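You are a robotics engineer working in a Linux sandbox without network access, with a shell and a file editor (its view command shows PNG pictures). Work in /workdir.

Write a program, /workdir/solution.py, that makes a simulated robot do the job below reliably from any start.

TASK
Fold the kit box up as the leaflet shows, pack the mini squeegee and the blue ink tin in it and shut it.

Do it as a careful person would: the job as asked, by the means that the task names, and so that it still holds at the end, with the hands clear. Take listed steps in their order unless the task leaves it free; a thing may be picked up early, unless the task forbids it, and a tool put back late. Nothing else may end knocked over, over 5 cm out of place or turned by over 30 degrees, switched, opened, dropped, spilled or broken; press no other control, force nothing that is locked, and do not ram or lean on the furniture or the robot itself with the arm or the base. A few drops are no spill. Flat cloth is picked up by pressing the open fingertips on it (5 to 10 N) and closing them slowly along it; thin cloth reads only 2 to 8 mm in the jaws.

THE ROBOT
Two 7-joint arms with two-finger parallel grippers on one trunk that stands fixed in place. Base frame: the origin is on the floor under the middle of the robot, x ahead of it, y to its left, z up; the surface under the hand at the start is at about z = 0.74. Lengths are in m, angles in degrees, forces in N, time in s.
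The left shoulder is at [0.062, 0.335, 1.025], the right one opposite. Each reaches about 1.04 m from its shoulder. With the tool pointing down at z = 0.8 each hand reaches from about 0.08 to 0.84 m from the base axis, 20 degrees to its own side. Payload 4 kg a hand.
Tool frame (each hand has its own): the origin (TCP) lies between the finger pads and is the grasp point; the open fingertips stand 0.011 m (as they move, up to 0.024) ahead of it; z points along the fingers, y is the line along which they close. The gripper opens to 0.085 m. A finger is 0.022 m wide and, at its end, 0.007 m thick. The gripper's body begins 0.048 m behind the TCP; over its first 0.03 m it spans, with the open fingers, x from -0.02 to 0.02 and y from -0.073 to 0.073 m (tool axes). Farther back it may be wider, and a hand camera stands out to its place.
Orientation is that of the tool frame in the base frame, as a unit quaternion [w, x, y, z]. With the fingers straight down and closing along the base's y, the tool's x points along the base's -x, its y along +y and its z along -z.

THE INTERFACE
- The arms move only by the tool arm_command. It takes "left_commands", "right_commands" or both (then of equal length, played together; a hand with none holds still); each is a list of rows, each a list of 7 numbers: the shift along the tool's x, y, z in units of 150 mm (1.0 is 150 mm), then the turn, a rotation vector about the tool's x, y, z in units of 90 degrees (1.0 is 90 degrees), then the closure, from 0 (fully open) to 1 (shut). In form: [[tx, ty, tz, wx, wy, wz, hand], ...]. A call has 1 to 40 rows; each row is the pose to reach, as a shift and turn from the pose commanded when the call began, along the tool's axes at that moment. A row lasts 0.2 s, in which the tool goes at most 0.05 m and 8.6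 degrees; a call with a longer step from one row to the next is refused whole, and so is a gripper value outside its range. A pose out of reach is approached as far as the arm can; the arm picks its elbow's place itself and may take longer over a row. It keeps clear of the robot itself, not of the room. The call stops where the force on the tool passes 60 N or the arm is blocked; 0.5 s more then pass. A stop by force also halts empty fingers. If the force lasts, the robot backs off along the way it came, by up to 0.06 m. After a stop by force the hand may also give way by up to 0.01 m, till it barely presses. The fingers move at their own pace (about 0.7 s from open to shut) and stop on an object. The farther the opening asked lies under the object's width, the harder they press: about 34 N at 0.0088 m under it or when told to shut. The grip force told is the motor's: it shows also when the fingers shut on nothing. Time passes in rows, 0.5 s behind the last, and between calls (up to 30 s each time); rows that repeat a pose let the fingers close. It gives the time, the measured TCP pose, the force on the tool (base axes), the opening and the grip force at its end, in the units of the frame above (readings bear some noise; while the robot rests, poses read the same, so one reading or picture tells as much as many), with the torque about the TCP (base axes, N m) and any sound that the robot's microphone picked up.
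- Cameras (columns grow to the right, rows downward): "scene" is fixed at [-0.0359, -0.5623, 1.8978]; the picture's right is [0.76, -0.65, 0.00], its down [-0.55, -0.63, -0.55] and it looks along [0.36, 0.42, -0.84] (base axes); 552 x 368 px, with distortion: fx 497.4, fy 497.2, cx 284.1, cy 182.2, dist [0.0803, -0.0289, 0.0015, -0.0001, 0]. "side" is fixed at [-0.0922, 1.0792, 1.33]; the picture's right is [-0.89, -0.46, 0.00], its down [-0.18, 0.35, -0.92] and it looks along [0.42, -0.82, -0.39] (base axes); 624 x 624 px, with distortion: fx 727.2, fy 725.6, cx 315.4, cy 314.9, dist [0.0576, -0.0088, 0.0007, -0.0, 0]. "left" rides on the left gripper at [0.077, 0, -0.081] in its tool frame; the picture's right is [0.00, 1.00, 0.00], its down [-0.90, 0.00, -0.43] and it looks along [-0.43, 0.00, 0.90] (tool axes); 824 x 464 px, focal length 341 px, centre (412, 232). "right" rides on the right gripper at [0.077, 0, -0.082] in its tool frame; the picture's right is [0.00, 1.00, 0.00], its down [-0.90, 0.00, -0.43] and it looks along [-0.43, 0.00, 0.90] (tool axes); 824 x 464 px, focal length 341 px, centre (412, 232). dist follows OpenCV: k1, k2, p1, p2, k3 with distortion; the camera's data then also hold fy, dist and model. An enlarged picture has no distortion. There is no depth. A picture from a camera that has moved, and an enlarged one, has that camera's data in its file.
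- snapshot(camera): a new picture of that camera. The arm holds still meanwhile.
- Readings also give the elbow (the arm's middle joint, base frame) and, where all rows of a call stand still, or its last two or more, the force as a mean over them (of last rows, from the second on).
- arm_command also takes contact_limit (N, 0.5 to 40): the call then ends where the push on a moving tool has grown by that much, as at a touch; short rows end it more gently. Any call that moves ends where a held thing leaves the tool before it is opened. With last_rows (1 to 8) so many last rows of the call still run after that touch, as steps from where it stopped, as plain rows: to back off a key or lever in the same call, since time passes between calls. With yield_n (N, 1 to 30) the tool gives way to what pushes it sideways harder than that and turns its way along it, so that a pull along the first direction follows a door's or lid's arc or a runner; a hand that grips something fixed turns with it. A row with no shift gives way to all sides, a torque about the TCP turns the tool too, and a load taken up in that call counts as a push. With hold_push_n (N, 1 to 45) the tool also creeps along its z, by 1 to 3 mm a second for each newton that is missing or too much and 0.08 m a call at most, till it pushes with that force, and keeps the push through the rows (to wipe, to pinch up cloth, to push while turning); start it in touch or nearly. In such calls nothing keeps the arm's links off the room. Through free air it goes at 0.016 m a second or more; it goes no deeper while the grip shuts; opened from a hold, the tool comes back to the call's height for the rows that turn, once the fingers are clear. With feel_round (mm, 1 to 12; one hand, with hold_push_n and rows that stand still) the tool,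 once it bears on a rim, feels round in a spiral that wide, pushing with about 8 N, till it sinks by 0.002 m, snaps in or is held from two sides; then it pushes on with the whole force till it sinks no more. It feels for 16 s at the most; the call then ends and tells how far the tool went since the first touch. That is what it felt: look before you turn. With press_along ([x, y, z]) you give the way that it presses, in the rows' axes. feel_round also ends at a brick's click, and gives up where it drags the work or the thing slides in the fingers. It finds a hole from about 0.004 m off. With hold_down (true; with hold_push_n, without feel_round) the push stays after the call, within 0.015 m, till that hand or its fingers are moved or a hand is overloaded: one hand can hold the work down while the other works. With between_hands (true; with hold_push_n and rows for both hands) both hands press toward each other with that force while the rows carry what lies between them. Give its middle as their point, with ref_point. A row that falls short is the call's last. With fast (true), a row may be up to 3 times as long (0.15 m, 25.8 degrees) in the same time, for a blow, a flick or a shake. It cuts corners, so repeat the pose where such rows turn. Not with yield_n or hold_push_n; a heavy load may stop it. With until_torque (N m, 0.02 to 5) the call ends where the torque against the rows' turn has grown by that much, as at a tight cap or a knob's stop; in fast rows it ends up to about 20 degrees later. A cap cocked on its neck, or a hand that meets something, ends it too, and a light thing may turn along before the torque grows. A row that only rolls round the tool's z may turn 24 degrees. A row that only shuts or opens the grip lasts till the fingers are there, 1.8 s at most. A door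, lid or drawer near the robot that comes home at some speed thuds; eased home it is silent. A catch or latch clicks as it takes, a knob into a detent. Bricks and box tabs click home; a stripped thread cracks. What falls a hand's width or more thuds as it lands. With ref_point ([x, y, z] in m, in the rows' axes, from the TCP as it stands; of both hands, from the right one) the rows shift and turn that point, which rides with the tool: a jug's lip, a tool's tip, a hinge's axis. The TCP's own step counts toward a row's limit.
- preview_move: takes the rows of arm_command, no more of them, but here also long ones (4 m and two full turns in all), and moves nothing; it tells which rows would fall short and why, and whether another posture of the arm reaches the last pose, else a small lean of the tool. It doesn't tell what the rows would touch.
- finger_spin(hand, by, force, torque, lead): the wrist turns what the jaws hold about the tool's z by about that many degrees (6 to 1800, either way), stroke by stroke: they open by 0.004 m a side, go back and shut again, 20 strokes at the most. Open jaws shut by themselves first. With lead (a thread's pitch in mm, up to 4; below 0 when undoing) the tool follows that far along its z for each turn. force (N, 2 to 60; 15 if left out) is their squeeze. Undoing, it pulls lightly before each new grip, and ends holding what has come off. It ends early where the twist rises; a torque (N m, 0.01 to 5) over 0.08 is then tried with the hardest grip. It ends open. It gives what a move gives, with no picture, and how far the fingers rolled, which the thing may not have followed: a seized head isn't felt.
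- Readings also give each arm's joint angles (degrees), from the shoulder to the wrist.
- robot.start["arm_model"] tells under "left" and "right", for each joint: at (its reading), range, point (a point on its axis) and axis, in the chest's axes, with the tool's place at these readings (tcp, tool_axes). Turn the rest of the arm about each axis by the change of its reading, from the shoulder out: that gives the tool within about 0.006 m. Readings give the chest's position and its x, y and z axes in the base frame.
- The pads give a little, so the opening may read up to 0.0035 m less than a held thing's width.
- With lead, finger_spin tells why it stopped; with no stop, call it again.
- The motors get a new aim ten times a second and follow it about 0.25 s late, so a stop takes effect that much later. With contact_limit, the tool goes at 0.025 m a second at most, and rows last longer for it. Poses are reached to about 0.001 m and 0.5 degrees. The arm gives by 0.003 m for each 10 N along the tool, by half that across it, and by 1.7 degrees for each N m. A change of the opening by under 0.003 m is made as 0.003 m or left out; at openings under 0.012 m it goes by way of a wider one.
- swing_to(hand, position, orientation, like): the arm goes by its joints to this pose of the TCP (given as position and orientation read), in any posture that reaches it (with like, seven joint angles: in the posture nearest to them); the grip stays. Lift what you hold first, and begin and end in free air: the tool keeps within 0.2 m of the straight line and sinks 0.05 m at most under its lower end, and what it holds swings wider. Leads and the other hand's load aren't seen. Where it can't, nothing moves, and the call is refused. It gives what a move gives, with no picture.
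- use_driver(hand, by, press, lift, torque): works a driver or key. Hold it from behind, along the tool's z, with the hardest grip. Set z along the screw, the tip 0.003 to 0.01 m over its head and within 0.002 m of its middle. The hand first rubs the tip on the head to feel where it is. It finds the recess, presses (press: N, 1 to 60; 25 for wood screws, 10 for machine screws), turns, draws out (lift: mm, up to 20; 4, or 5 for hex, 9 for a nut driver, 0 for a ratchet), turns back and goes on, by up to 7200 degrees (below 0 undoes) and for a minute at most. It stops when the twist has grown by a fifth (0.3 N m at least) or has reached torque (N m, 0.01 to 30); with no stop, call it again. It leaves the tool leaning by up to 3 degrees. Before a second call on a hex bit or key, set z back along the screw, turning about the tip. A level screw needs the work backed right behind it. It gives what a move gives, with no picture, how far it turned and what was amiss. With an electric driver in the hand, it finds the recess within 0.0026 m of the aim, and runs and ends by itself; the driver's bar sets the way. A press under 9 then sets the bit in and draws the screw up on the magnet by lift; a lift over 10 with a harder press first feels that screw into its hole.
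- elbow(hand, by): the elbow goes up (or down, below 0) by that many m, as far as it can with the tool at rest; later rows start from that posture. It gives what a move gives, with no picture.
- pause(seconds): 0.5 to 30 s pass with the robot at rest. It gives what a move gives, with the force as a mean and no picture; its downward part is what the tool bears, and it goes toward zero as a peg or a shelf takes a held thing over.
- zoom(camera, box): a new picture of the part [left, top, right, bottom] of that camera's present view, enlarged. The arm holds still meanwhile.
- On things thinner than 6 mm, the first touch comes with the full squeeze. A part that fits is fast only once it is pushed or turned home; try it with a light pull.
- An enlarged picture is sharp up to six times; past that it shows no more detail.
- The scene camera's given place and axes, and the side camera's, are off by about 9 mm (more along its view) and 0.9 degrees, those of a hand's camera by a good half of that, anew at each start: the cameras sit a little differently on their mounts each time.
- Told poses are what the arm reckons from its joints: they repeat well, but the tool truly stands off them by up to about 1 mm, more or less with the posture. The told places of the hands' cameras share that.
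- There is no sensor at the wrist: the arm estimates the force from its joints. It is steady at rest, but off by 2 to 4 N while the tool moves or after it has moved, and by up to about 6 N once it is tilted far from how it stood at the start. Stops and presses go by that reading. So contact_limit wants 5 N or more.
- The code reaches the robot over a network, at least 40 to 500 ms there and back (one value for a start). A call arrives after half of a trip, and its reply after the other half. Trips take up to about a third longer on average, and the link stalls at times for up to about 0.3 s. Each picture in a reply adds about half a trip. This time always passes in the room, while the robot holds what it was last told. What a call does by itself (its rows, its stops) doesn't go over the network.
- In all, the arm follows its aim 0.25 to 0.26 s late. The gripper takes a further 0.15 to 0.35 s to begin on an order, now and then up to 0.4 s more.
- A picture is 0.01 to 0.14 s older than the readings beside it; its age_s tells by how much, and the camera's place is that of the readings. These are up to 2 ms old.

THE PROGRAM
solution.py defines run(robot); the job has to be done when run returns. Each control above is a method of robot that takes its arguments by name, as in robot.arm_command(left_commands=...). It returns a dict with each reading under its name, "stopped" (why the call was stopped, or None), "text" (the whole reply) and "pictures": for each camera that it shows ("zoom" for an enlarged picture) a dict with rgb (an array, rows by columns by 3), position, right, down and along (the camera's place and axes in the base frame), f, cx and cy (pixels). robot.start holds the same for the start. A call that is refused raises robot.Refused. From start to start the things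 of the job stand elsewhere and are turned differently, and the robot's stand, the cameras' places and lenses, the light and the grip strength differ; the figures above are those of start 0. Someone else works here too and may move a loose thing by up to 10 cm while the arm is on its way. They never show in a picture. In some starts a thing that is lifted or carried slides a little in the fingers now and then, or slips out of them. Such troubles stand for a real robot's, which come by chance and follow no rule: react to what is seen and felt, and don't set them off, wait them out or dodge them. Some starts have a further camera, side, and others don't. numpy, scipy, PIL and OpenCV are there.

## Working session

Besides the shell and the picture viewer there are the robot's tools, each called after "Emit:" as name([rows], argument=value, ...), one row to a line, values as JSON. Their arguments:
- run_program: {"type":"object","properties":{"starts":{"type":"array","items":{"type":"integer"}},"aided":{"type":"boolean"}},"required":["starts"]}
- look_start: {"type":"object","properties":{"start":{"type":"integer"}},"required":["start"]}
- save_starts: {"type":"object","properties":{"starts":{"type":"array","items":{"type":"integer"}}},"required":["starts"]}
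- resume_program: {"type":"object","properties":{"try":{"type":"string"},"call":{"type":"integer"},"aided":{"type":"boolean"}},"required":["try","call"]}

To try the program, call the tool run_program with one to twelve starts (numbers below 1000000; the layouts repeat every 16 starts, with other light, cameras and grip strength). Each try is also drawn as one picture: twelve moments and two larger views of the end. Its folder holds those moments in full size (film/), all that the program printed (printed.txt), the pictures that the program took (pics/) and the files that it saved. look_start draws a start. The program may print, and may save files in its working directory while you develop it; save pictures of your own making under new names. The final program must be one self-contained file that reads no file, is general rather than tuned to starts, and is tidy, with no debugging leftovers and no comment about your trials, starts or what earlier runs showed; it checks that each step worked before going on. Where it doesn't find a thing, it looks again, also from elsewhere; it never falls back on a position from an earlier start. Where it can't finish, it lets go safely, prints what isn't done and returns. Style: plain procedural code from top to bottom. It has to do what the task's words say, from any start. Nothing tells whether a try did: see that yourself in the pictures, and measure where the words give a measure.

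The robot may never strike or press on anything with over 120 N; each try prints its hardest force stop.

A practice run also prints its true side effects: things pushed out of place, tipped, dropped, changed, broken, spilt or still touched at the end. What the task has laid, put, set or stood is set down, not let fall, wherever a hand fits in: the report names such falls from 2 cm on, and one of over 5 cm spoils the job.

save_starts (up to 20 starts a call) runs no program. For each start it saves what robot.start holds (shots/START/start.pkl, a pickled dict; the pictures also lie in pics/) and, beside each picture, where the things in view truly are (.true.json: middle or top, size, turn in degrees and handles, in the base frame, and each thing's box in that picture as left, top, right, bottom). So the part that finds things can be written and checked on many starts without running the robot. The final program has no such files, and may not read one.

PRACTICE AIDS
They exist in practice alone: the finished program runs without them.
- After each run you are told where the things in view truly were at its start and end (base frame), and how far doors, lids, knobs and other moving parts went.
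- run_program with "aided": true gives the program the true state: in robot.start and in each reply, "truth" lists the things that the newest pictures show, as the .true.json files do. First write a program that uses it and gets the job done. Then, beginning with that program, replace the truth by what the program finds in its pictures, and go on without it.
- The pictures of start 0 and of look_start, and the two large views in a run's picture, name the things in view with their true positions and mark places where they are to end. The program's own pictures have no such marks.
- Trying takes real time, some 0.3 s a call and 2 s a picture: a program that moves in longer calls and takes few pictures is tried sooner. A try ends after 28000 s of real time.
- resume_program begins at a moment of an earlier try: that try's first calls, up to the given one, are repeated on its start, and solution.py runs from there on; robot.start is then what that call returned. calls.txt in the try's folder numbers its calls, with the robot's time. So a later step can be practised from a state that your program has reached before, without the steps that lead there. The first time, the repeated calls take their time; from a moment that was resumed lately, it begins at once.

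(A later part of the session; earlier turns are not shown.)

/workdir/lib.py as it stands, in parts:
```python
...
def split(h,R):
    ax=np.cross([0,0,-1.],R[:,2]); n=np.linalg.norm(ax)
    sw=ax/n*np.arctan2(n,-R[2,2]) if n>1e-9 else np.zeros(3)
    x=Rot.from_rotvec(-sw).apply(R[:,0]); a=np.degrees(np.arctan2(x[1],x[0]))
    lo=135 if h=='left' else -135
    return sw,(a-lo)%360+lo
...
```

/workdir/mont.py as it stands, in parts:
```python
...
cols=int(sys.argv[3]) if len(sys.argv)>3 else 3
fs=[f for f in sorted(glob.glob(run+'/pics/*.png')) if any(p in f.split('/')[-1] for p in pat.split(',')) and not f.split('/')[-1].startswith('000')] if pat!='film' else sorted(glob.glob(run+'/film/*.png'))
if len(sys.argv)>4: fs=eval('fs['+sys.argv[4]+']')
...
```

Emit:
run_program(starts=[120,121,122,123,124,125,126,127])

```text
start 120: the program ran to its end; ended at 776 s after 335 calls; force stops 0; side effects: none; picture: runs/072_start120/film.png
truly, at the start (base frame, m): kit box middle [0.424, 0.262, 0.741], turned -15.0 degrees; mini squeegee middle [0.305, -0.001, 0.748], turned -24.0 degrees; kit box inside top [0.425, 0.263, 0.743], turned -15.0 degrees; blue ink tin middle [0.47, -0.033, 0.748], turned 74.0 degrees; kit box lid middle [0.474, 0.452, 0.741], turned to 0.0 degrees (shut 90.0, open 0.0); kit box right lid wing middle [0.575, 0.429, 0.741], turned to 0.0 degrees (shut 90.0, open 0.0); kit box back wall middle [0.45, 0.359, 0.741], turned to -0.0 degrees (shut 90.0, open 0.0); kit box right back ear middle [0.561, 0.327, 0.741], turned to 0.0 degrees (shut 90.0, open 0.0); kit box inner wall middle [0.383, 0.102, 0.741], turned to -0.0 degrees (shut 90.0, open 0.0); kit box lid flap middle [0.496, 0.539, 0.741], turned to -0.0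 degrees (shut 90.0, open 0.0); kit box wall top middle [0.391, 0.133, 0.741], turned to -0.0 degrees (shut 90.0, open 0.0); kit box left lid wing middle [0.374, 0.481, 0.741], turned to 0.0 degrees (shut 90.0, open 0.0); kit box front wall middle [0.399, 0.164, 0.741], turned to -0.0 degrees (shut 90.0, open 0.0); kit box left back ear middle [0.337, 0.385, 0.741], turned to 0.0 degrees (shut 90.0, open 0.0); kit box right side middle [0.536, 0.233, 0.741], turned to -0.0 degrees (shut 90.0, open 0.0); kit box right front ear middle [0.512, 0.138, 0.741], turned to -0.0 degrees (shut 90.0, open 0.0)
truly, at the end (base frame, m): kit box middle [0.474, 0.01, 0.741], turned -1.0 degrees; mini squeegee middle [0.477, 0.043, 0.751], turned -1.0 degrees; kit box inside top [0.474, 0.012, 0.743], turned -1.0 degrees; blue ink tin middle [0.475, -0.009, 0.751], turned 136.0 degrees; lid middle [0.83, -0.35, 0.821], turned -85.0 degrees; box leaflet middle [0.787, 0.225, 0.873], turned -85.0 degrees; kit box back wall middle [0.476, 0.083, 0.771], turned to 88.0 degrees (shut 90.0, open 0.0); empty teal ink tub middle [0.83, -0.35, 0.781], turned -85.0 degrees; kit box left back ear middle [0.419, 0.08, 0.77], turned to 89.5 degrees (shut 90.0, open 0.0); kit box right back ear middle [0.532, 0.078, 0.77], turned to 89.5 degrees (shut 90.0, open 0.0); kit box wall top middle [0.473, -0.058, 0.799], turned to 92.5 degrees (shut 90.0, open 0.0); kit box front wall middle [0.473, -0.061, 0.771], turned to 89.5 degrees (shut 90.0, open 0.0); kit box right front ear middle [0.529, -0.059, 0.77], turned to 89.6 degrees (shut 90.0, open 0.0); kit box inner wall middle [0.473, -0.054, 0.771], turned to 86.8 degrees (shut 90.0, open 0.0); kit box left front ear middle [0.416, -0.057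, 0.77], turned to 89.6 degrees (shut 90.0, open 0.0); kit box lid flap middle [0.473, -0.05, 0.769], turned to 85.1 degrees (shut 90.0, open 0.0)
truly, parts that move: kit box lid turns from 90 (shut) to 0 (open) degrees: 0 at the start, -0.4 to 94.8 on the way, 94.7 at the end; kit box right lid wing turns from 90 (shut) to 0 (open) degrees: 0 at the start, 0 to 160.9 on the way, 94.7 at the end; kit box back wall turns from 90 (shut) to 0 (open) degrees: -0 at the start, -0.2 to 90.4 on the way, 88 at the end; kit box right back ear turns from 90 (shut) to 0 (open) degrees: 0 at the start, -74.3 to 147.6 on the way, 89.5 at the end; kit box inner wall turns from 90 (shut) to 0 (open) degrees: -0 at the start, -2.4 to 99.8 on the way, 86.8 at the end; kit box lid flap turns from 90 (shut) to 0 (open) degrees: -0 at the start, -0 to 116.2 on the way, 85.1 at the end; kit box wall top turns from 90 (shut) to 0 (open) degrees: -0 at the start, -0.2 to 97.2 on the way, 92.5 at the end; kit box left lid wing turns from 90 (shut) to 0 (open) degrees: 0 at the start, 0 to 157.7 on the way, 92.5 at the end
The box is folded, packed and shut.

start 121: the program ran to its end; ended at 744 s after 296 calls; force stops 0; side effects: none; picture: runs/072_start121/film.png
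truly, at the start (base frame, m): kit box middle [0.406, 0.149, 0.741], turned -2.0 degrees; mini squeegee middle [0.358, -0.235, 0.748], turned -66.0 degrees; kit box inside top [0.406, 0.151, 0.743], turned -2.0 degrees; blue ink tin middle [0.601, -0.17, 0.748], turned -118.0 degrees; kit box right back ear middle [0.526, 0.242, 0.741], turned to 0.0 degrees (shut 90.0, open 0.0); kit box back wall middle [0.41, 0.25, 0.741], turned to -0.0 degrees (shut 90.0, open 0.0); kit box right lid wing middle [0.518, 0.345, 0.741], turned to 0.0 degrees (shut 90.0, open 0.0); kit box lid middle [0.414, 0.346, 0.741], turned to -0.0 degrees (shut 90.0, open 0.0); kit box right side middle [0.522, 0.145, 0.741], turned to -0.0 degrees (shut 90.0, open 0.0); kit box left back ear middle [0.295, 0.252, 0.741], turned to 0.0 degrees (shut 90.0, open 0.0); kit box lid flap middle [0.418, 0.436, 0.741], turned to -0.0 degrees (shut 90.0, open 0.0); kit box left lid wing middle [0.311, 0.353, 0.741], turned to 0.0 degrees (shut 90.0, open 0.0); kit box right front ear middle [0.518, 0.047, 0.741], turned to -0.0 degrees (shut 90.0, open 0.0); kit box left side middle [0.291, 0.154, 0.741], turned to -0.0 degrees (shut 90.0, open 0.0); kit box front wall middle [0.402, 0.049, 0.741], turned to -0.0 degrees (shut 90.0, open 0.0); box leaflet middle [0.751, 0.099, 0.873], turned -85.0 degrees
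truly, at the end (base frame, m): kit box middle [0.444, 0.015, 0.741], turned 0.0 degrees; mini squeegee middle [0.446, 0.047, 0.751], turned 0.0 degrees; kit box inside top [0.444, 0.017, 0.743], turned 0.0 degrees; blue ink tin middle [0.445, -0.005, 0.751], turned -27.0 degrees; lid middle [0.83, -0.45, 0.821], turned -85.0 degrees; kit box back wall middle [0.445, 0.088, 0.771], turned to 87.8 degrees (shut 90.0, open 0.0); empty teal ink tub middle [0.83, -0.45, 0.781], turned -85.0 degrees; kit box right back ear middle [0.502, 0.084, 0.771], turned to 89.5 degrees (shut 90.0, open 0.0); kit box left back ear middle [0.388, 0.084, 0.771], turned to 89.5 degrees (shut 90.0, open 0.0); kit box wall top middle [0.444, -0.053, 0.799], turned to 91.2 degrees (shut 90.0, open 0.0); kit box front wall middle [0.444, -0.056, 0.771], turned to 89.5 degrees (shut 90.0, open 0.0); kit box right front ear middle [0.501, -0.053, 0.771], turned to 89.6 degrees (shut 90.0, open 0.0); kit box inner wall middle [0.444, -0.049, 0.771], turned to 88.1 degrees (shut 90.0, open 0.0); kit box lid flap middle [0.444, -0.045, 0.775], turned to 87.5 degrees (shut 90.0, open 0.0); kit box left front ear middle [0.387, -0.053, 0.771], turned to 89.6 degrees (shut 90.0, open 0.0); kit box lid middle [0.444, 0.023, 0.799], turned to 92.3 degrees (shut 90.0, open 0.0)
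truly, parts that move: kit box right back ear turns from 90 (shut) to 0 (open) degrees: 0 at the start, -70.5 to 145.9 on the way, 89.5 at the end; kit box back wall turns from 90 (shut) to 0 (open) degrees: -0 at the start, -0.2 to 90.4 on the way, 87.8 at the end; kit box right lid wing turns from 90 (shut) to 0 (open) degrees: 0 at the start, 0 to 160.8 on the way, 94.4 at the end; kit box lid turns from 90 (shut) to 0 (open) degrees: -0 at the start, -0.3 to 92.3 on the way, 92.3 at the end; kit box right side turns from 90 (shut) to 0 (open) degrees: -0 at the start, -0 to 158.6 on the way, 89.9 at the end; kit box left back ear turns from 90 (shut) to 0 (open) degrees: 0 at the start, -72.3 to 147.1 on the way, 89.5 at the end; kit box lid flap turns from 90 (shut) to 0 (open) degrees: -0 at the start, -0 to 112.5 on the way, 87.5 at the end; kit box left lid wing turns from 90 (shut) to 0 (open) degrees: 0 at the start, 0 to 157.6 on the way, 92.5 at the end
The box is folded, packed and shut.

start 122: the program ran to its end; ended at 788 s after 319 calls; force stops 0; side effects: none; picture: runs/072_start122/film.png
truly, at the start (base frame, m): kit box middle [0.485, 0.15, 0.741], turned 5.0 degrees; mini squeegee middle [0.617, -0.245, 0.748], turned 107.0 degrees; kit box inside top [0.485, 0.152, 0.743], turned 5.0 degrees; blue ink tin middle [0.493, -0.103, 0.748], turned -163.0 degrees; kit box right lid wing middle [0.572, 0.358, 0.741], turned to 0.0 degrees (shut 90.0, open 0.0); kit box right back ear middle [0.592, 0.258, 0.741], turned to 0.0 degrees (shut 90.0, open 0.0); kit box lid middle [0.468, 0.346, 0.741], turned to 0.0 degrees (shut 90.0, open 0.0); kit box back wall middle [0.477, 0.251, 0.741], turned to -0.0 degrees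 (shut 90.0, open 0.0); kit box lid flap middle [0.461, 0.436, 0.741], turned to -0.0 degrees (shut 90.0, open 0.0); kit box right side middle [0.601, 0.16, 0.741], turned to -0.0 degrees (shut 90.0, open 0.0); kit box left lid wing middle [0.365, 0.34, 0.741], turned to 0.0 degrees (shut 90.0, open 0.0); kit box inner wall middle [0.5, -0.014, 0.741], turned to -0.0 degrees (shut 90.0, open 0.0); kit box left back ear middle [0.362, 0.238, 0.741], turned to 0.0 degrees (shut 90.0, open 0.0); box leaflet middle [0.828, 0.29, 0.873], turned -82.0 degrees; kit box wall top middle [0.497, 0.018, 0.741], turned to -0.0 degrees (shut 90.0, open 0.0); kit box left side middle [0.37, 0.14, 0.741], turned to -0.0 degrees (shut 90.0, open 0.0)
truly, at the end (base frame, m): kit box middle [0.507, 0.014, 0.741], turned 0.0 degrees; mini squeegee middle [0.51, 0.043, 0.751], turned 180.0 degrees; kit box inside top [0.507, 0.015, 0.743], turned 0.0 degrees; blue ink tin middle [0.509, -0.006, 0.751], turned -113.0 degrees; box leaflet middle [0.828, 0.29, 0.873], turned -82.0 degrees; kit box back wall middle [0.508, 0.086, 0.771], turned to 87.9 degrees (shut 90.0, open 0.0); kit box left back ear middle [0.451, 0.083, 0.771], turned to 89.5 degrees (shut 90.0, open 0.0); kit box right back ear middle [0.565, 0.082, 0.771], turned to 89.5 degrees (shut 90.0, open 0.0); kit box wall top middle [0.507, -0.055, 0.799], turned to 91.5 degrees (shut 90.0, open 0.0); kit box front wall middle [0.507, -0.058, 0.771], turned to 89.5 degrees (shut 90.0, open 0.0); kit box left front ear middle [0.45, -0.054, 0.771], turned to 89.6 degrees (shut 90.0, open 0.0); kit box inner wall middle [0.507, -0.051, 0.771], turned to 87.8 degrees (shut 90.0, open 0.0); kit box lid flap middle [0.507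, -0.047, 0.772], turned to 86.5 degrees (shut 90.0, open 0.0); kit box right front ear middle [0.564, -0.055, 0.771], turned to 89.6 degrees (shut 90.0, open 0.0); kit box lid middle [0.507, 0.021, 0.798], turned to 93.3 degrees (shut 90.0, open 0.0)
truly, parts that move: kit box right lid wing turns from 90 (shut) to 0 (open) degrees: 0 at the start, 0 to 159.9 on the way, 94 at the end; kit box right back ear turns from 90 (shut) to 0 (open) degrees: 0 at the start, -75.4 to 149.4 on the way, 89.5 at the end; kit box lid turns from 90 (shut) to 0 (open) degrees: 0 at the start, -0.5 to 93.4 on the way, 93.3 at the end; kit box back wall turns from 90 (shut) to 0 (open) degrees: -0 at the start, -0.2 to 90.4 on the way, 87.9 at the end; kit box lid flap turns from 90 (shut) to 0 (open) degrees: -0 at the start, -0 to 115.4 on the way, 86.5 at the end; kit box right side turns from 90 (shut) to 0 (open) degrees: -0 at the start, -0 to 160.2 on the way, 89.9 at the end; kit box left lid wing turns from 90 (shut) to 0 (open) degrees: 0 at the start, 0 to 159 on the way, 93.4 at the end; kit box inner wall turns from 90 (shut) to 0 (open) degrees: -0 at the start, -4.2 to 94.1 on the way, 87.8 at the end
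The box is folded, packed and shut.

start 123: the program ran to its end; ended at 773 s after 341 calls; force stops 0; side effects: none; picture: runs/072_start123/film.png
truly, at the start (base frame, m): kit box middle [0.436, 0.177, 0.741], turned -21.0 degrees; mini squeegee middle [0.441, -0.22, 0.748], turned 0.0 degrees; kit box inside top [0.437, 0.179, 0.743], turned -21.0 degrees; blue ink tin middle [0.613, -0.02, 0.748], turned -80.0 degrees; kit box back wall middle [0.472, 0.272, 0.741], turned to -0.0 degrees (shut 90.0, open 0.0); kit box right back ear middle [0.579, 0.227, 0.741], turned to 0.0 degrees (shut 90.0, open 0.0); kit box right side middle [0.544, 0.136, 0.741], turned to -0.0 degrees (shut 90.0, open 0.0); kit box inner wall middle [0.378, 0.023, 0.741], turned to -0.0 degrees (shut 90.0, open 0.0); kit box right front ear middle [0.509, 0.045, 0.741], turned to -0.0 degrees (shut 90.0, open 0.0); kit box lid middle [0.506, 0.361, 0.741], turned to 0.0 degrees (shut 90.0, open 0.0); kit box wall top middle [0.389, 0.053, 0.741], turned to -0.0 degrees (shut 90.0, open 0.0); kit box right lid wing middle [0.604, 0.327, 0.741], turned to 0.0 degrees (shut 90.0, open 0.0); kit box left back ear middle [0.363, 0.31, 0.741], turned to 0.0 degrees (shut 90.0, open 0.0); kit box left side middle [0.328, 0.219, 0.741], turned to -0.0 degrees (shut 90.0, open 0.0); kit box front wall middle [0.4, 0.083, 0.741], turned to -0.0 degrees (shut 90.0, open 0.0); kit box left lid wing middle [0.411, 0.401, 0.741], turned to 0.0 degrees (shut 90.0, open 0.0)
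truly, at the end (base frame, m): kit box middle [0.472, 0.012, 0.741], turned -6.0 degrees; mini squeegee middle [0.479, 0.043, 0.751], turned -6.0 degrees; kit box inside top [0.472, 0.014, 0.743], turned -6.0 degrees; blue ink tin middle [0.472, -0.006, 0.751], turned -14.0 degrees; box leaflet middle [0.834, 0.316, 0.873], turned -86.0 degrees; kit box back wall middle [0.479, 0.085, 0.771], turned to 88.0 degrees (shut 90.0, open 0.0); kit box left back ear middle [0.422, 0.086, 0.771], turned to 89.5 degrees (shut 90.0, open 0.0); kit box right back ear middle [0.536, 0.075, 0.77], turned to 89.5 degrees (shut 90.0, open 0.0); kit box wall top middle [0.465, -0.056, 0.799], turned to 93.3 degrees (shut 90.0, open 0.0); kit box right front ear middle [0.522, -0.061, 0.77], turned to 89.6 degrees (shut 90.0, open 0.0); kit box front wall middle [0.465, -0.059, 0.771], turned to 89.5 degrees (shut 90.0, open 0.0); kit box inner wall middle [0.466, -0.052, 0.77], turned to 86.0 degrees (shut 90.0, open 0.0); lid middle [0.88, -0.35, 0.821], turned -85.0 degrees; kit box lid flap middle [0.466, -0.048, 0.769], turned to 85.1 degrees (shut 90.0, open 0.0); kit box left front ear middle [0.408, -0.05, 0.771], turned to 89.6 degrees (shut 90.0, open 0.0)
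truly, parts that move: kit box back wall turns from 90 (shut) to 0 (open) degrees: -0 at the start, -2.1 to 90.4 on the way, 88 at the end; kit box right back ear turns from 90 (shut) to 0 (open) degrees: 0 at the start, -74.9 to 149.2 on the way, 89.5 at the end; kit box right side turns from 90 (shut) to 0 (open) degrees: -0 at the start, -0 to 160 on the way, 90.2 at the end; kit box inner wall turns from 90 (shut) to 0 (open) degrees: -0 at the start, -1.1 to 117.8 on the way, 86 at the end; kit box right front ear turns from 90 (shut) to 0 (open) degrees: -0 at the start, -74.9 to 148 on the way, 89.6 at the end; kit box lid turns from 90 (shut) to 0 (open) degrees: 0 at the start, -0.7 to 94.8 on the way, 94.7 at the end; kit box wall top turns from 90 (shut) to 0 (open) degrees: -0 at the start, -0.2 to 95 on the way, 93.3 at the end; kit box right lid wing turns from 90 (shut) to 0 (open) degrees: 0 at the start, 0 to 161.2 on the way, 94.6 at the end
The box is folded, packed and shut.

start 124: the program ran to its end; ended at 868 s after 370 calls; force stops 0; side effects: none; picture: runs/072_start124/film.png
truly, at the start (base frame, m): kit box middle [0.476, 0.139, 0.741], turned -8.0 degrees; mini squeegee middle [0.454, -0.241, 0.748], turned -89.0 degrees; kit box inside top [0.477, 0.141, 0.743], turned -8.0 degrees; blue ink tin middle [0.452, -0.135, 0.748], turned -110.0 degrees; kit box back wall middle [0.49, 0.239, 0.741], turned to -0.0 degrees (shut 90.0, open 0.0); kit box right side middle [0.591, 0.124, 0.741], turned to -0.0 degrees (shut 90.0, open 0.0); kit box right back ear middle [0.604, 0.22, 0.741], turned to 0.0 degrees (shut 90.0, open 0.0); kit box front wall middle [0.463, 0.039, 0.741], turned to -0.0 degrees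 (shut 90.0, open 0.0); kit box left side middle [0.362, 0.155, 0.741], turned to -0.0 degrees (shut 90.0, open 0.0); kit box right front ear middle [0.578, 0.027, 0.741], turned to -0.0 degrees (shut 90.0, open 0.0); kit box left back ear middle [0.375, 0.251, 0.741], turned to 0.0 degrees (shut 90.0, open 0.0); kit box lid middle [0.503, 0.334, 0.741], turned to 0.0 degrees (shut 90.0, open 0.0); kit box wall top middle [0.459, 0.007, 0.741], turned to -0.0 degrees (shut 90.0, open 0.0); kit box right lid wing middle [0.606, 0.323, 0.741], turned to 0.0 degrees (shut 90.0, open 0.0); kit box left front ear middle [0.349, 0.058, 0.741], turned to -0.0 degrees (shut 90.0, open 0.0); kit box inner wall middle [0.454, -0.025, 0.741], turned to -0.0 degrees (shut 90.0, open 0.0)
truly, at the end (base frame, m): kit box middle [0.473, 0.016, 0.741], turned 0.0 degrees; mini squeegee middle [0.473, 0.049, 0.751], turned 180.0 degrees; kit box inside top [0.473, 0.018, 0.743], turned 0.0 degrees; blue ink tin middle [0.474, -0.003, 0.751], turned -63.0 degrees; kit box back wall middle [0.473, 0.089, 0.771], turned to 87.8 degrees (shut 90.0, open 0.0); kit box right back ear middle [0.53, 0.085, 0.771], turned to 89.5 degrees (shut 90.0, open 0.0); kit box left back ear middle [0.416, 0.085, 0.771], turned to 89.5 degrees (shut 90.0, open 0.0); kit box wall top middle [0.473, -0.052, 0.799], turned to 93.0 degrees (shut 90.0, open 0.0); kit box front wall middle [0.473, -0.055, 0.771], turned to 89.5 degrees (shut 90.0, open 0.0); lid middle [0.88, -0.5, 0.821], turned -85.0 degrees; kit box right front ear middle [0.53, -0.052, 0.771], turned to 89.6 degrees (shut 90.0, open 0.0); kit box inner wall middle [0.473, -0.048, 0.771], turned to 86.4 degrees (shut 90.0, open 0.0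); kit box lid flap middle [0.473, -0.044, 0.777], turned to 88.2 degrees (shut 90.0, open 0.0); kit box left front ear middle [0.416, -0.052, 0.771], turned to 89.6 degrees (shut 90.0, open 0.0); kit box lid middle [0.473, 0.024, 0.8], turned to 91.5 degrees (shut 90.0, open 0.0)
truly, parts that move: kit box back wall turns from 90 (shut) to 0 (open) degrees: -0 at the start, -2.5 to 90.4 on the way, 87.8 at the end; kit box right side turns from 90 (shut) to 0 (open) degrees: -0 at the start, -0 to 160.3 on the way, 89.8 at the end; kit box right back ear turns from 90 (shut) to 0 (open) degrees: 0 at the start, -75.9 to 149.9 on the way, 89.5 at the end; kit box front wall turns from 90 (shut) to 0 (open) degrees: -0 at the start, -0.1 to 90.5 on the way, 89.5 at the end; kit box left side turns from 90 (shut) to 0 (open) degrees: -0 at the start, -0 to 159.9 on the way, 89.8 at the end; kit box right front ear turns from 90 (shut) to 0 (open) degrees: -0 at the start, -75.9 to 145.9 on the way, 89.6 at the end; kit box left back ear turns from 90 (shut) to 0 (open) degrees: 0 at the start, -74.7 to 148.8 on the way, 89.5 at the end; kit box lid turns from 90 (shut) to 0 (open) degrees: 0 at the start, -1 to 91.6 on the way, 91.5 at the end
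The box is folded, packed and shut.

start 125: the program ran to its end; ended at 781 s after 311 calls; force stops 0; side effects: none; picture: runs/072_start125/film.png
truly, at the start (base frame, m): kit box middle [0.462, 0.041, 0.741], turned -11.0 degrees; mini squeegee middle [0.402, -0.348, 0.748], turned -143.0 degrees; kit box inside top [0.463, 0.042, 0.743], turned -11.0 degrees; blue ink tin middle [0.47, -0.237, 0.748], turned 98.0 degrees; kit box back wall middle [0.481, 0.14, 0.741], turned to -0.0 degrees (shut 90.0, open 0.0); kit box left back ear middle [0.367, 0.158, 0.741], turned to 0.0 degrees (shut 90.0, open 0.0); kit box left side middle [0.349, 0.062, 0.741], turned to -0.0 degrees (shut 90.0, open 0.0); kit box lid middle [0.498, 0.234, 0.741], turned to 0.0 degrees (shut 90.0, open 0.0); kit box left lid wing middle [0.397, 0.256, 0.741], turned to 0.0 degrees (shut 90.0, open 0.0); kit box right back ear middle [0.594, 0.116, 0.741], turned to 0.0 degrees (shut 90.0, open 0.0); kit box right side middle [0.576, 0.02, 0.741], turned to -0.0 degrees (shut 90.0, open 0.0); kit box right lid wing middle [0.601, 0.218, 0.741], turned to 0.0 degrees (shut 90.0, open 0.0); kit box front wall middle [0.444, -0.058, 0.741], turned to -0.0 degrees (shut 90.0, open 0.0); kit box left front ear middle [0.331, -0.034, 0.741], turned to -0.0 degrees (shut 90.0, open 0.0); kit box lid flap middle [0.515, 0.323, 0.741], turned to -0.0 degrees (shut 90.0, open 0.0); kit box wall top middle [0.438, -0.09, 0.741], turned to -0.0 degrees (shut 90.0, open 0.0)
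truly, at the end (base frame, m): kit box middle [0.469, 0.009, 0.741], turned -2.0 degrees; mini squeegee middle [0.471, 0.042, 0.751], turned 178.0 degrees; kit box inside top [0.469, 0.011, 0.743], turned -2.0 degrees; blue ink tin middle [0.469, -0.009, 0.751], turned 174.0 degrees; lid middle [0.83, -0.5, 0.821], turned -85.0 degrees; kit box back wall middle [0.471, 0.082, 0.771], turned to 87.9 degrees (shut 90.0, open 0.0); empty teal ink tub middle [0.83, -0.5, 0.781], turned -85.0 degrees; kit box left back ear middle [0.414, 0.08, 0.771], turned to 89.5 degrees (shut 90.0, open 0.0); kit box wall top middle [0.466, -0.059, 0.8], turned to 88.1 degrees (shut 90.0, open 0.0); kit box right back ear middle [0.529, 0.076, 0.771], turned to 89.5 degrees (shut 90.0, open 0.0); kit box front wall middle [0.466, -0.062, 0.771], turned to 89.5 degrees (shut 90.0, open 0.0); kit box right front ear middle [0.523, -0.061, 0.771], turned to 89.6 degrees (shut 90.0, open 0.0); kit box inner wall middle [0.466, -0.055, 0.771], turned to 91.3 degrees (shut 90.0, open 0.0); kit box lid flap middle [0.466, -0.051, 0.772], turned to 86.4 degrees (shut 90.0, open 0.0); kit box left front ear middle [0.409, -0.057, 0.771], turned to 89.6 degrees (shut 90.0, open 0.0)
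truly, parts that move: kit box back wall turns from 90 (shut) to 0 (open) degrees: -0 at the start, -0.2 to 90.4 on the way, 87.9 at the end; kit box left back ear turns from 90 (shut) to 0 (open) degrees: 0 at the start, -73.5 to 146.6 on the way, 89.5 at the end; kit box left side turns from 90 (shut) to 0 (open) degrees: -0 at the start, -0 to 159.5 on the way, 89.5 at the end; kit box lid turns from 90 (shut) to 0 (open) degrees: 0 at the start, -0.5 to 93.5 on the way, 93.4 at the end; kit box left lid wing turns from 90 (shut) to 0 (open) degrees: 0 at the start, 0 to 161.6 on the way, 95.3 at the end; kit box right back ear turns from 90 (shut) to 0 (open) degrees: 0 at the start, -76 to 143.6 on the way, 89.5 at the end; kit box right side turns from 90 (shut) to 0 (open) degrees: -0 at the start, -0 to 160.3 on the way, 89.5 at the end; kit box right lid wing turns from 90 (shut) to 0 (open) degrees: 0 at the start, 0 to 160.2 on the way, 94.4 at the end
The box is folded, packed and shut.

start 126: the program ran to its end; ended at 813 s after 338 calls; force stops 0; side effects: none; picture: runs/072_start126/film.png
truly, at the start (base frame, m): kit box middle [0.389, 0.216, 0.741], turned 8.0 degrees; mini squeegee middle [0.394, -0.076, 0.748], turned -23.0 degrees; kit box inside top [0.389, 0.217, 0.743], turned 8.0 degrees; blue ink tin middle [0.508, -0.169, 0.748], turned -140.0 degrees; kit box inner wall middle [0.412, 0.052, 0.741], turned to -0.0 degrees (shut 90.0, open 0.0); kit box front wall middle [0.403, 0.116, 0.741], turned to -0.0 degrees (shut 90.0, open 0.0); kit box right side middle [0.504, 0.232, 0.741], turned to -0.0 degrees (shut 90.0, open 0.0); kit box wall top middle [0.408, 0.084, 0.741], turned to -0.0 degrees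 (shut 90.0, open 0.0); kit box right front ear middle [0.517, 0.135, 0.741], turned to -0.0 degrees (shut 90.0, open 0.0); kit box back wall middle [0.375, 0.315, 0.741], turned to -0.0 degrees (shut 90.0, open 0.0); kit box left side middle [0.275, 0.199, 0.741], turned to -0.0 degrees (shut 90.0, open 0.0); kit box right back ear middle [0.49, 0.328, 0.741], turned to 0.0 degrees (shut 90.0, open 0.0); kit box left front ear middle [0.289, 0.103, 0.741], turned to -0.0 degrees (shut 90.0, open 0.0); kit box left back ear middle [0.261, 0.296, 0.741], turned to 0.0 degrees (shut 90.0, open 0.0); kit box lid middle [0.362, 0.41, 0.741], turned to -0.0 degrees (shut 90.0, open 0.0); kit box right lid wing middle [0.464, 0.428, 0.741], turned to 0.0 degrees (shut 90.0, open 0.0)
truly, at the end (base frame, m): kit box middle [0.44, 0.018, 0.741], turned 1.0 degrees; mini squeegee middle [0.444, 0.046, 0.751], turned 1.0 degrees; kit box inside top [0.44, 0.02, 0.743], turned 1.0 degrees; blue ink tin middle [0.442, -0.005, 0.751], turned -66.0 degrees; box leaflet middle [0.73, 0.311, 0.873], turned -87.0 degrees; lid middle [0.83, -0.4, 0.821], turned -85.0 degrees; kit box back wall middle [0.438, 0.091, 0.771], turned to 88.0 degrees (shut 90.0, open 0.0); kit box right back ear middle [0.495, 0.088, 0.77], turned to 89.5 degrees (shut 90.0, open 0.0); empty teal ink tub middle [0.83, -0.4, 0.781], turned -85.0 degrees; kit box left back ear middle [0.381, 0.086, 0.77], turned to 89.5 degrees (shut 90.0, open 0.0); kit box wall top middle [0.441, -0.05, 0.799], turned to 91.9 degrees (shut 90.0, open 0.0); kit box front wall middle [0.441, -0.053, 0.771], turned to 89.5 degrees (shut 90.0, open 0.0); kit box right front ear middle [0.498, -0.049, 0.77], turned to 89.6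 degrees (shut 90.0, open 0.0); kit box inner wall middle [0.441, -0.046, 0.771], turned to 87.4 degrees (shut 90.0, open 0.0); kit box lid flap middle [0.441, -0.042, 0.77], turned to 85.5 degrees (shut 90.0, open 0.0); kit box left front ear middle [0.384, -0.051, 0.77], turned to 89.6 degrees (shut 90.0, open 0.0)
truly, parts that move: kit box inner wall turns from 90 (shut) to 0 (open) degrees: -0 at the start, -5.1 to 92.5 on the way, 87.4 at the end; kit box front wall turns from 90 (shut) to 0 (open) degrees: -0 at the start, -0 to 90.5 on the way, 89.5 at the end; kit box right side turns from 90 (shut) to 0 (open) degrees: -0 at the start, -0 to 160.1 on the way, 90 at the end; kit box wall top turns from 90 (shut) to 0 (open) degrees: -0 at the start, -0.2 to 98.1 on the way, 91.9 at the end; kit box right front ear turns from 90 (shut) to 0 (open) degrees: -0 at the start, -75.2 to 146.3 on the way, 89.6 at the end; kit box back wall turns from 90 (shut) to 0 (open) degrees: -0 at the start, -0.2 to 90.4 on the way, 88 at the end; kit box left side turns from 90 (shut) to 0 (open) degrees: -0 at the start, -0 to 159.6 on the way, 90 at the end; kit box right back ear turns from 90 (shut) to 0 (open) degrees: 0 at the start, -75.2 to 145 on the way, 89.5 at the end
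The box is folded, packed and shut.

start 127: the program ran to its end; ended at 847 s after 359 calls; force stops 0; side effects: none; picture: runs/072_start127/film.png
truly, at the start (base frame, m): kit box middle [0.607, 0.122, 0.741], turned 20.0 degrees; mini squeegee middle [0.403, -0.04, 0.748], turned 41.0 degrees; kit box inside top [0.606, 0.124, 0.743], turned 20.0 degrees; blue ink tin middle [0.539, -0.19, 0.748], turned -159.0 degrees; kit box left back ear middle [0.465, 0.175, 0.741], turned to 0.0 degrees (shut 90.0, open 0.0); kit box back wall middle [0.573, 0.217, 0.741], turned to -0.0 degrees (shut 90.0, open 0.0); kit box left lid wing middle [0.442, 0.274, 0.741], turned to 0.0 degrees (shut 90.0, open 0.0); kit box left side middle [0.498, 0.083, 0.741], turned to -0.0 degrees (shut 90.0, open 0.0); kit box lid middle [0.54, 0.307, 0.741], turned to 0.0 degrees (shut 90.0, open 0.0); kit box right back ear middle [0.682, 0.253, 0.741], turned to 0.0 degrees (shut 90.0, open 0.0); kit box right lid wing middle [0.637, 0.345, 0.741], turned to 0.0 degrees (shut 90.0, open 0.0); kit box left front ear middle [0.531, -0.009, 0.741], turned to -0.0 degrees (shut 90.0, open 0.0); kit box lid flap middle [0.509, 0.392, 0.741], turned to -0.0 degrees (shut 90.0, open 0.0); kit box right side middle [0.716, 0.161, 0.741], turned to -0.0 degrees (shut 90.0, open 0.0); kit box front wall middle [0.641, 0.027, 0.741], turned to -0.0 degrees (shut 90.0, open 0.0); kit box wall top middle [0.652, -0.003, 0.741], turned to -0.0 degrees (shut 90.0, open 0.0)
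truly, at the end (base frame, m): kit box middle [0.516, 0.004, 0.741], turned 1.0 degrees; mini squeegee middle [0.517, 0.035, 0.751], turned 1.0 degrees; kit box inside top [0.516, 0.005, 0.743], turned 1.0 degrees; blue ink tin middle [0.514, -0.016, 0.751], turned -95.0 degrees; kit box wall top middle [0.517, -0.065, 0.799], turned to 93.1 degrees (shut 90.0, open 0.0); kit box back wall middle [0.514, 0.076, 0.771], turned to 87.9 degrees (shut 90.0, open 0.0); kit box left back ear middle [0.457, 0.071, 0.771], turned to 89.5 degrees (shut 90.0, open 0.0); kit box front wall middle [0.518, -0.068, 0.771], turned to 89.5 degrees (shut 90.0, open 0.0); kit box left front ear middle [0.46, -0.066, 0.771], turned to 89.6 degrees (shut 90.0, open 0.0); kit box right back ear middle [0.571, 0.073, 0.77], turned to 89.5 degrees (shut 90.0, open 0.0); kit box inner wall middle [0.517, -0.061, 0.771], turned to 86.4 degrees (shut 90.0, open 0.0); kit box lid flap middle [0.517, -0.057, 0.773], turned to 86.7 degrees (shut 90.0, open 0.0); kit box right front ear middle [0.574, -0.063, 0.77], turned to 89.6 degrees (shut 90.0, open 0.0)
truly, parts that move: kit box left back ear turns from 90 (shut) to 0 (open) degrees: 0 at the start, -73.3 to 146.3 on the way, 89.5 at the end; kit box back wall turns from 90 (shut) to 0 (open) degrees: -0 at the start, -2.2 to 90.4 on the way, 87.9 at the end; kit box left lid wing turns from 90 (shut) to 0 (open) degrees: 0 at the start, 0 to 159.3 on the way, 93.6 at the end; kit box left side turns from 90 (shut) to 0 (open) degrees: -0 at the start, -0 to 159.5 on the way, 89.8 at the end; kit box lid turns from 90 (shut) to 0 (open) degrees: 0 at the start, -0.7 to 93 on the way, 92.9 at the end; kit box right back ear turns from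 90 (shut) to 0 (open) degrees: 0 at the start, -75.4 to 145.2 on the way, 89.5 at the end; kit box right lid wing turns from 90 (shut) to 0 (open) degrees: 0 at the start, 0 to 160.7 on the way, 94.7 at the end; kit box left front ear turns from 90 (shut) to 0 (open) degrees: -0 at the start, -73.3 to 147.5 on the way, 89.6 at the end
The box is folded, packed and shut.
```

```bash
cd /workdir; python3 - <<'EOF'
import glob, cv2, numpy as np
ds=sorted(glob.glob('runs/07[12]_start*'), key=lambda d:int(d.split('start')[1]))
tiles=[]
for d in ds:
    im=cv2.imread(sorted(glob.glob(d+'/film/*.png'))[-1])
    h,w=im.shape[:2]
    im=cv2.resize(im,(450,300),interpolation=cv2.INTER_AREA if w>450 else cv2.INTER_CUBIC)
    cv2.putText(im,d.split('start')[1],(5,22),0,0.8,(0,255,255),2)
    tiles.append(im)
cv2.imwrite('tmp/ends.png',np.vstack([np.hstack(tiles[i:i+4]) for i in range(0,16,4)]))
print(h,w)
EOF
head -5 runs/071_start112/calls.txt | cut -c1-250; for d in runs/07[12]_start*; do cmp -s $d/solution.py solution.py && s=same || s=DIFF; echo "$d $s pics=$(ls $d/pics/*.png 2>/dev/null | wc -l) left=$(grep -ci 'left the tool\|slip' $d/calls.txt)"; done
```

```text
400 640
1 3.5 s arm_command
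2 7.1 s arm_command
3 9.4 s arm_command
4 9.7 s snapshot
5 10.1 s snapshot
runs/071_start112 same pics=61 left=0
runs/071_start113 same pics=57 left=0
runs/071_start114 same pics=59 left=0
runs/071_start115 same pics=58 left=0
runs/071_start116 same pics=60 left=0
runs/071_start117 same pics=57 left=0
runs/071_start118 same pics=65 left=0
runs/071_start119 same pics=59 left=0
runs/072_start120 same pics=60 left=0
runs/072_start121 same pics=54 left=0
runs/072_start122 same pics=59 left=0
runs/072_start123 same pics=57 left=0
runs/072_start124 same pics=59 left=0
runs/072_start125 same pics=57 left=0
runs/072_start126 same pics=63 left=0
runs/072_start127 same pics=60 left=0
```

View /workdir/tmp/ends.png

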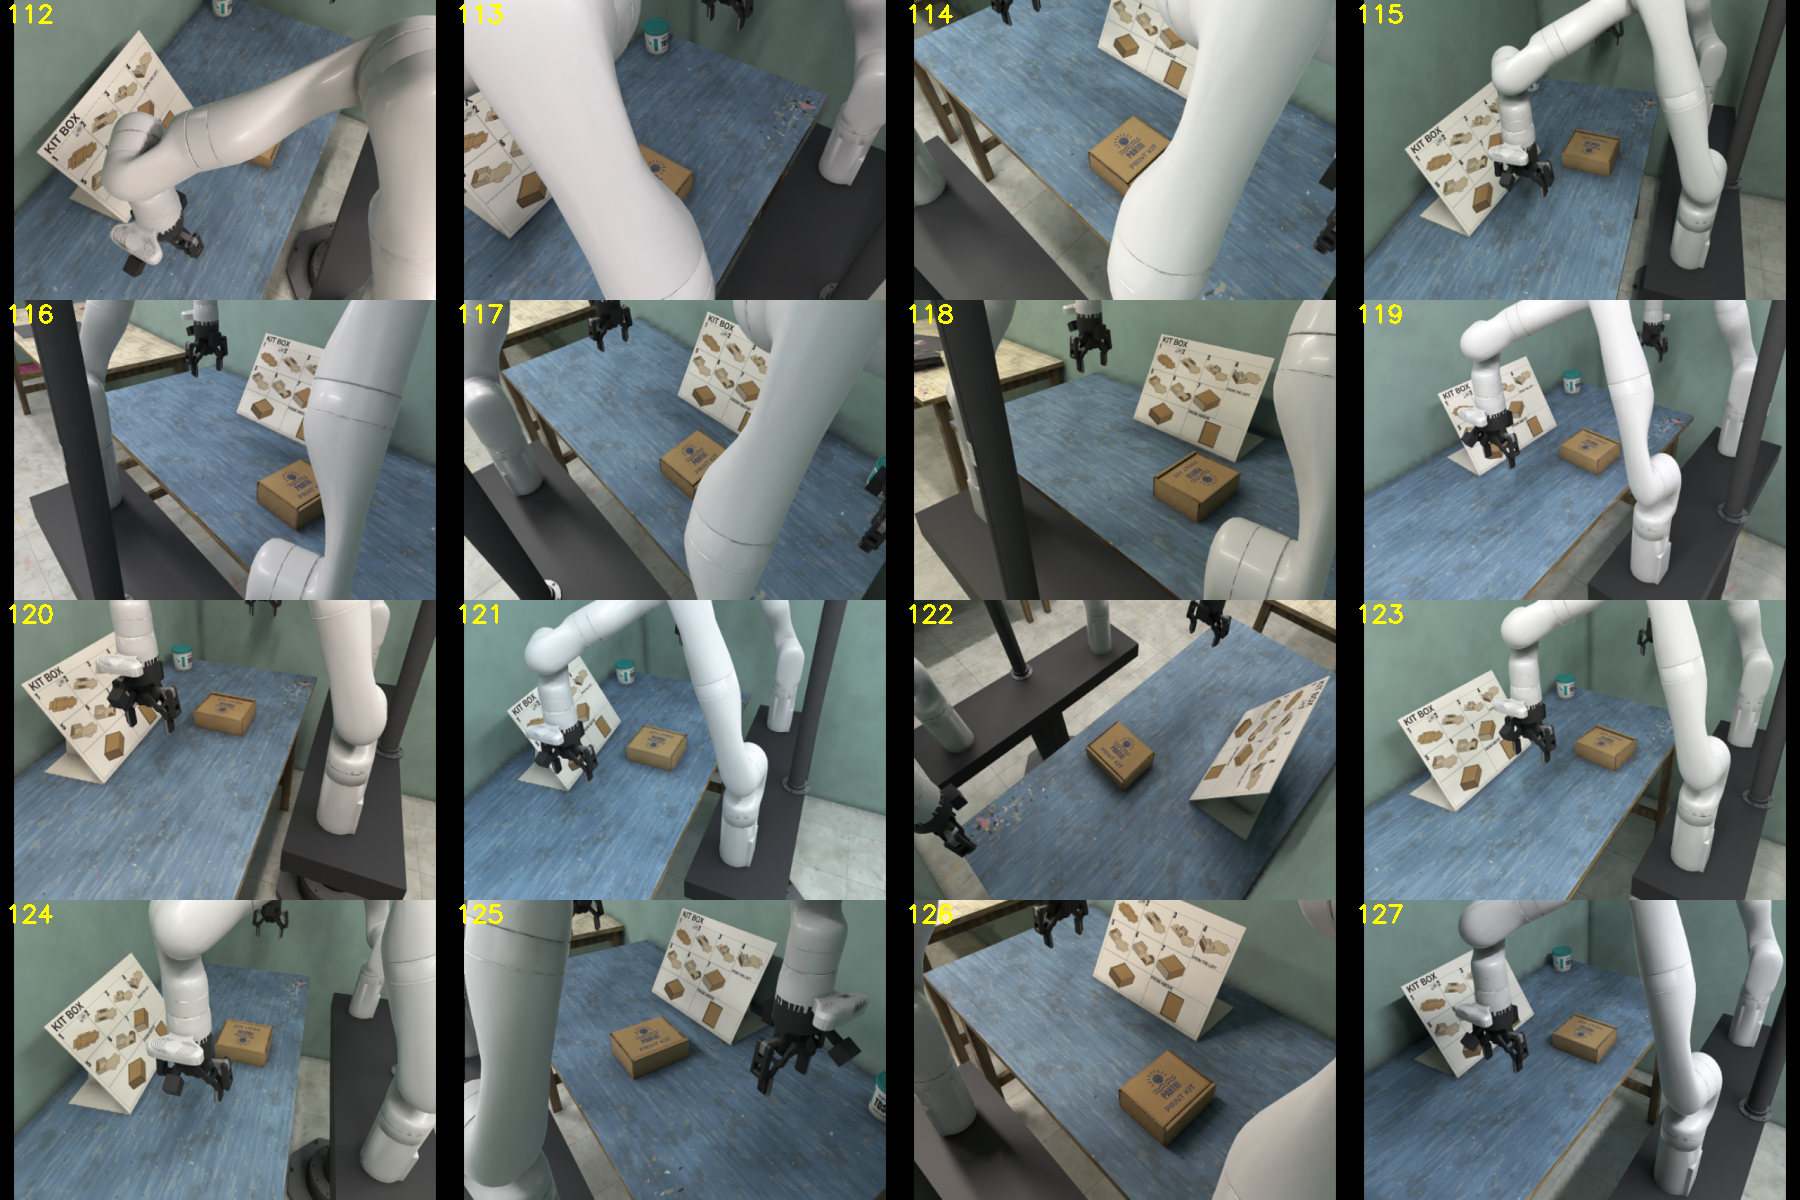

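```bash
cd /workdir; ls runs/071_start112/pics | head -14; python3 - <<'EOF'
import glob
for d in sorted(glob.glob('runs/07[12]_start*'), key=lambda d:int(d.split('start')[1])):
    L=[l.split() for l in open(d+'/calls.txt') if l.strip()]
    segs=[];n=0;prev=0
    for l in L:
        if l[3]=='snapshot': n+=1
        if l[3]=='pause':
            segs.append('%d(%.0f)'%(n,float(l[1])-prev)); n=0
        prev=float(l[1])
    print(d[-3:],' '.join(segs),n)
EOF
```

```text
000_left.json
000_left.png
000_right.json
000_right.png
000_scene.json
000_scene.png
000_side.json
000_side.png
005_left.json
005_left.png
006_right.json
006_right.png
009_right.json
009_right.png
112 22(15) 3(15) 1(11) 1(11) 3(11) 1(11) 1(6) 4(11) 1(11) 3(11) 3(4) 12(13) 0(6) 2
113 19(15) 3(15) 1(11) 1(11) 3(11) 1(11) 1(6) 4(11) 3(11) 3(4) 12(13) 0(6) 2
114 21(15) 3(15) 1(11) 1(11) 3(11) 1(11) 1(6) 4(11) 3(11) 3(4) 12(13) 0(6) 2
115 20(15) 3(15) 1(11) 1(11) 3(11) 1(11) 1(6) 4(11) 3(11) 3(4) 12(13) 0(6) 2
116 21(15) 3(15) 1(11) 1(11) 3(11) 1(11) 1(6) 5(11) 3(11) 3(4) 12(13) 0(6) 2
117 19(15) 3(15) 1(11) 1(11) 3(11) 1(11) 1(6) 4(11) 3(11) 3(4) 12(13) 0(6) 2
118 24(15) 3(15) 1(11) 1(11) 3(11) 1(11) 1(6) 4(11) 3(11) 3(4) 15(13) 0(6) 2
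119 21(15) 3(15) 1(11) 1(11) 3(11) 1(11) 1(6) 4(11) 3(11) 3(4) 12(13) 0(6) 2
120 22(15) 3(15) 1(11) 1(11) 3(11) 1(11) 1(6) 4(11) 3(11) 3(4) 12(13) 0(6) 2
121 16(15) 3(15) 1(11) 1(11) 3(11) 1(11) 1(6) 4(11) 3(11) 3(4) 12(13) 0(6) 2
122 19(15) 3(15) 1(11) 1(11) 3(11) 1(11) 1(6) 4(11) 3(11) 3(4) 14(13) 0(6) 2
123 19(15) 3(15) 1(11) 1(11) 3(11) 1(11) 1(6) 4(11) 3(11) 3(4) 12(13) 0(6) 2
124 19(15) 1(15) 3(15) 1(11) 1(11) 3(11) 1(11) 1(6) 4(11) 1(11) 3(11) 3(4) 12(13) 0(6) 2
125 18(15) 3(15) 1(11) 1(11) 3(11) 1(11) 1(6) 4(11) 1(11) 3(11) 3(4) 12(13) 0(6) 2
126 21(15) 3(15) 1(11) 1(11) 3(11) 1(11) 1(6) 4(11) 3(11) 3(4) 16(13) 0(6) 2
127 21(15) 3(15) 1(11) 1(11) 3(11) 1(11) 1(6) 5(11) 3(11) 3(4) 12(13) 0(6) 2
```

```bash
cd /workdir; python3 - <<'EOF'
import glob, cv2, numpy as np
rows=[]
for d in ['runs/071_start118','runs/072_start122','runs/072_start126']:
    L=[l.split() for l in open(d+'/calls.txt') if l.strip()]
    p=[i for i,l in enumerate(L) if l[3]=='pause']
    seg=[l[0] for l in L[p[-3]:p[-2]] if l[3]=='snapshot'][2:-2]
    t=[]
    for c in seg:
        f=[x for x in glob.glob(d+'/pics/*.png') if abs(int(x.split('/')[-1].split('_')[0])-int(c)-1)==0][0]
        im=cv2.resize(cv2.imread(f),(309,174),interpolation=cv2.INTER_AREA); cv2.putText(im,d[-3:]+':'+c,(4,18),0,0.55,(0,255,255),2); t.append(im)
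    t+= [np.zeros_like(t[0])]*(12-len(t))
    rows+= [np.hstack(t[:6]),np.hstack(t[6:])]
cv2.imwrite('tmp/packs.png',np.vstack(rows))
EOF
```

```text
Traceback (most recent call last):
  File "<stdin>", line 9, in <module>
IndexError: list index out of range
```

View /workdir/tmp/packs.png

```text
The path /workdir/tmp/packs.png does not exist. Please provide a valid path.
```

```bash
cd /workdir; python3 - <<'EOF'
import glob, cv2, numpy as np
rows=[]
for d in ['runs/071_start118','runs/072_start122','runs/072_start126']:
    L=[l.split() for l in open(d+'/calls.txt') if l.strip()]
    p=[i for i,l in enumerate(L) if l[3]=='pause']
    snaps=[i for i,l in enumerate(L) if l[3]=='snapshot']
    files=sorted(f for f in glob.glob(d+'/pics/*.png') if not f.split('/')[-1].startswith('000_'))
    print(d,len(snaps),len(files))
    seg=[(L[i][0],f) for i,f in zip(snaps,files) if p[-3]<i<p[-2]][2:-2]
    t=[]
    for c,f in seg:
        im=cv2.resize(cv2.imread(f),(309,174),interpolation=cv2.INTER_AREA); cv2.putText(im,d[-3:]+':'+c,(4,18),0,0.55,(0,255,255),2); t.append(im)
    t+= [np.zeros_like(t[0])]*(12-len(t))
    rows+= [np.hstack(t[:6]),np.hstack(t[6:])]
cv2.imwrite('tmp/packs.png',np.vstack(rows))
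EOF
```

```text
runs/071_start118 61 61
runs/072_start122 55 55
runs/072_start126 59 59
```

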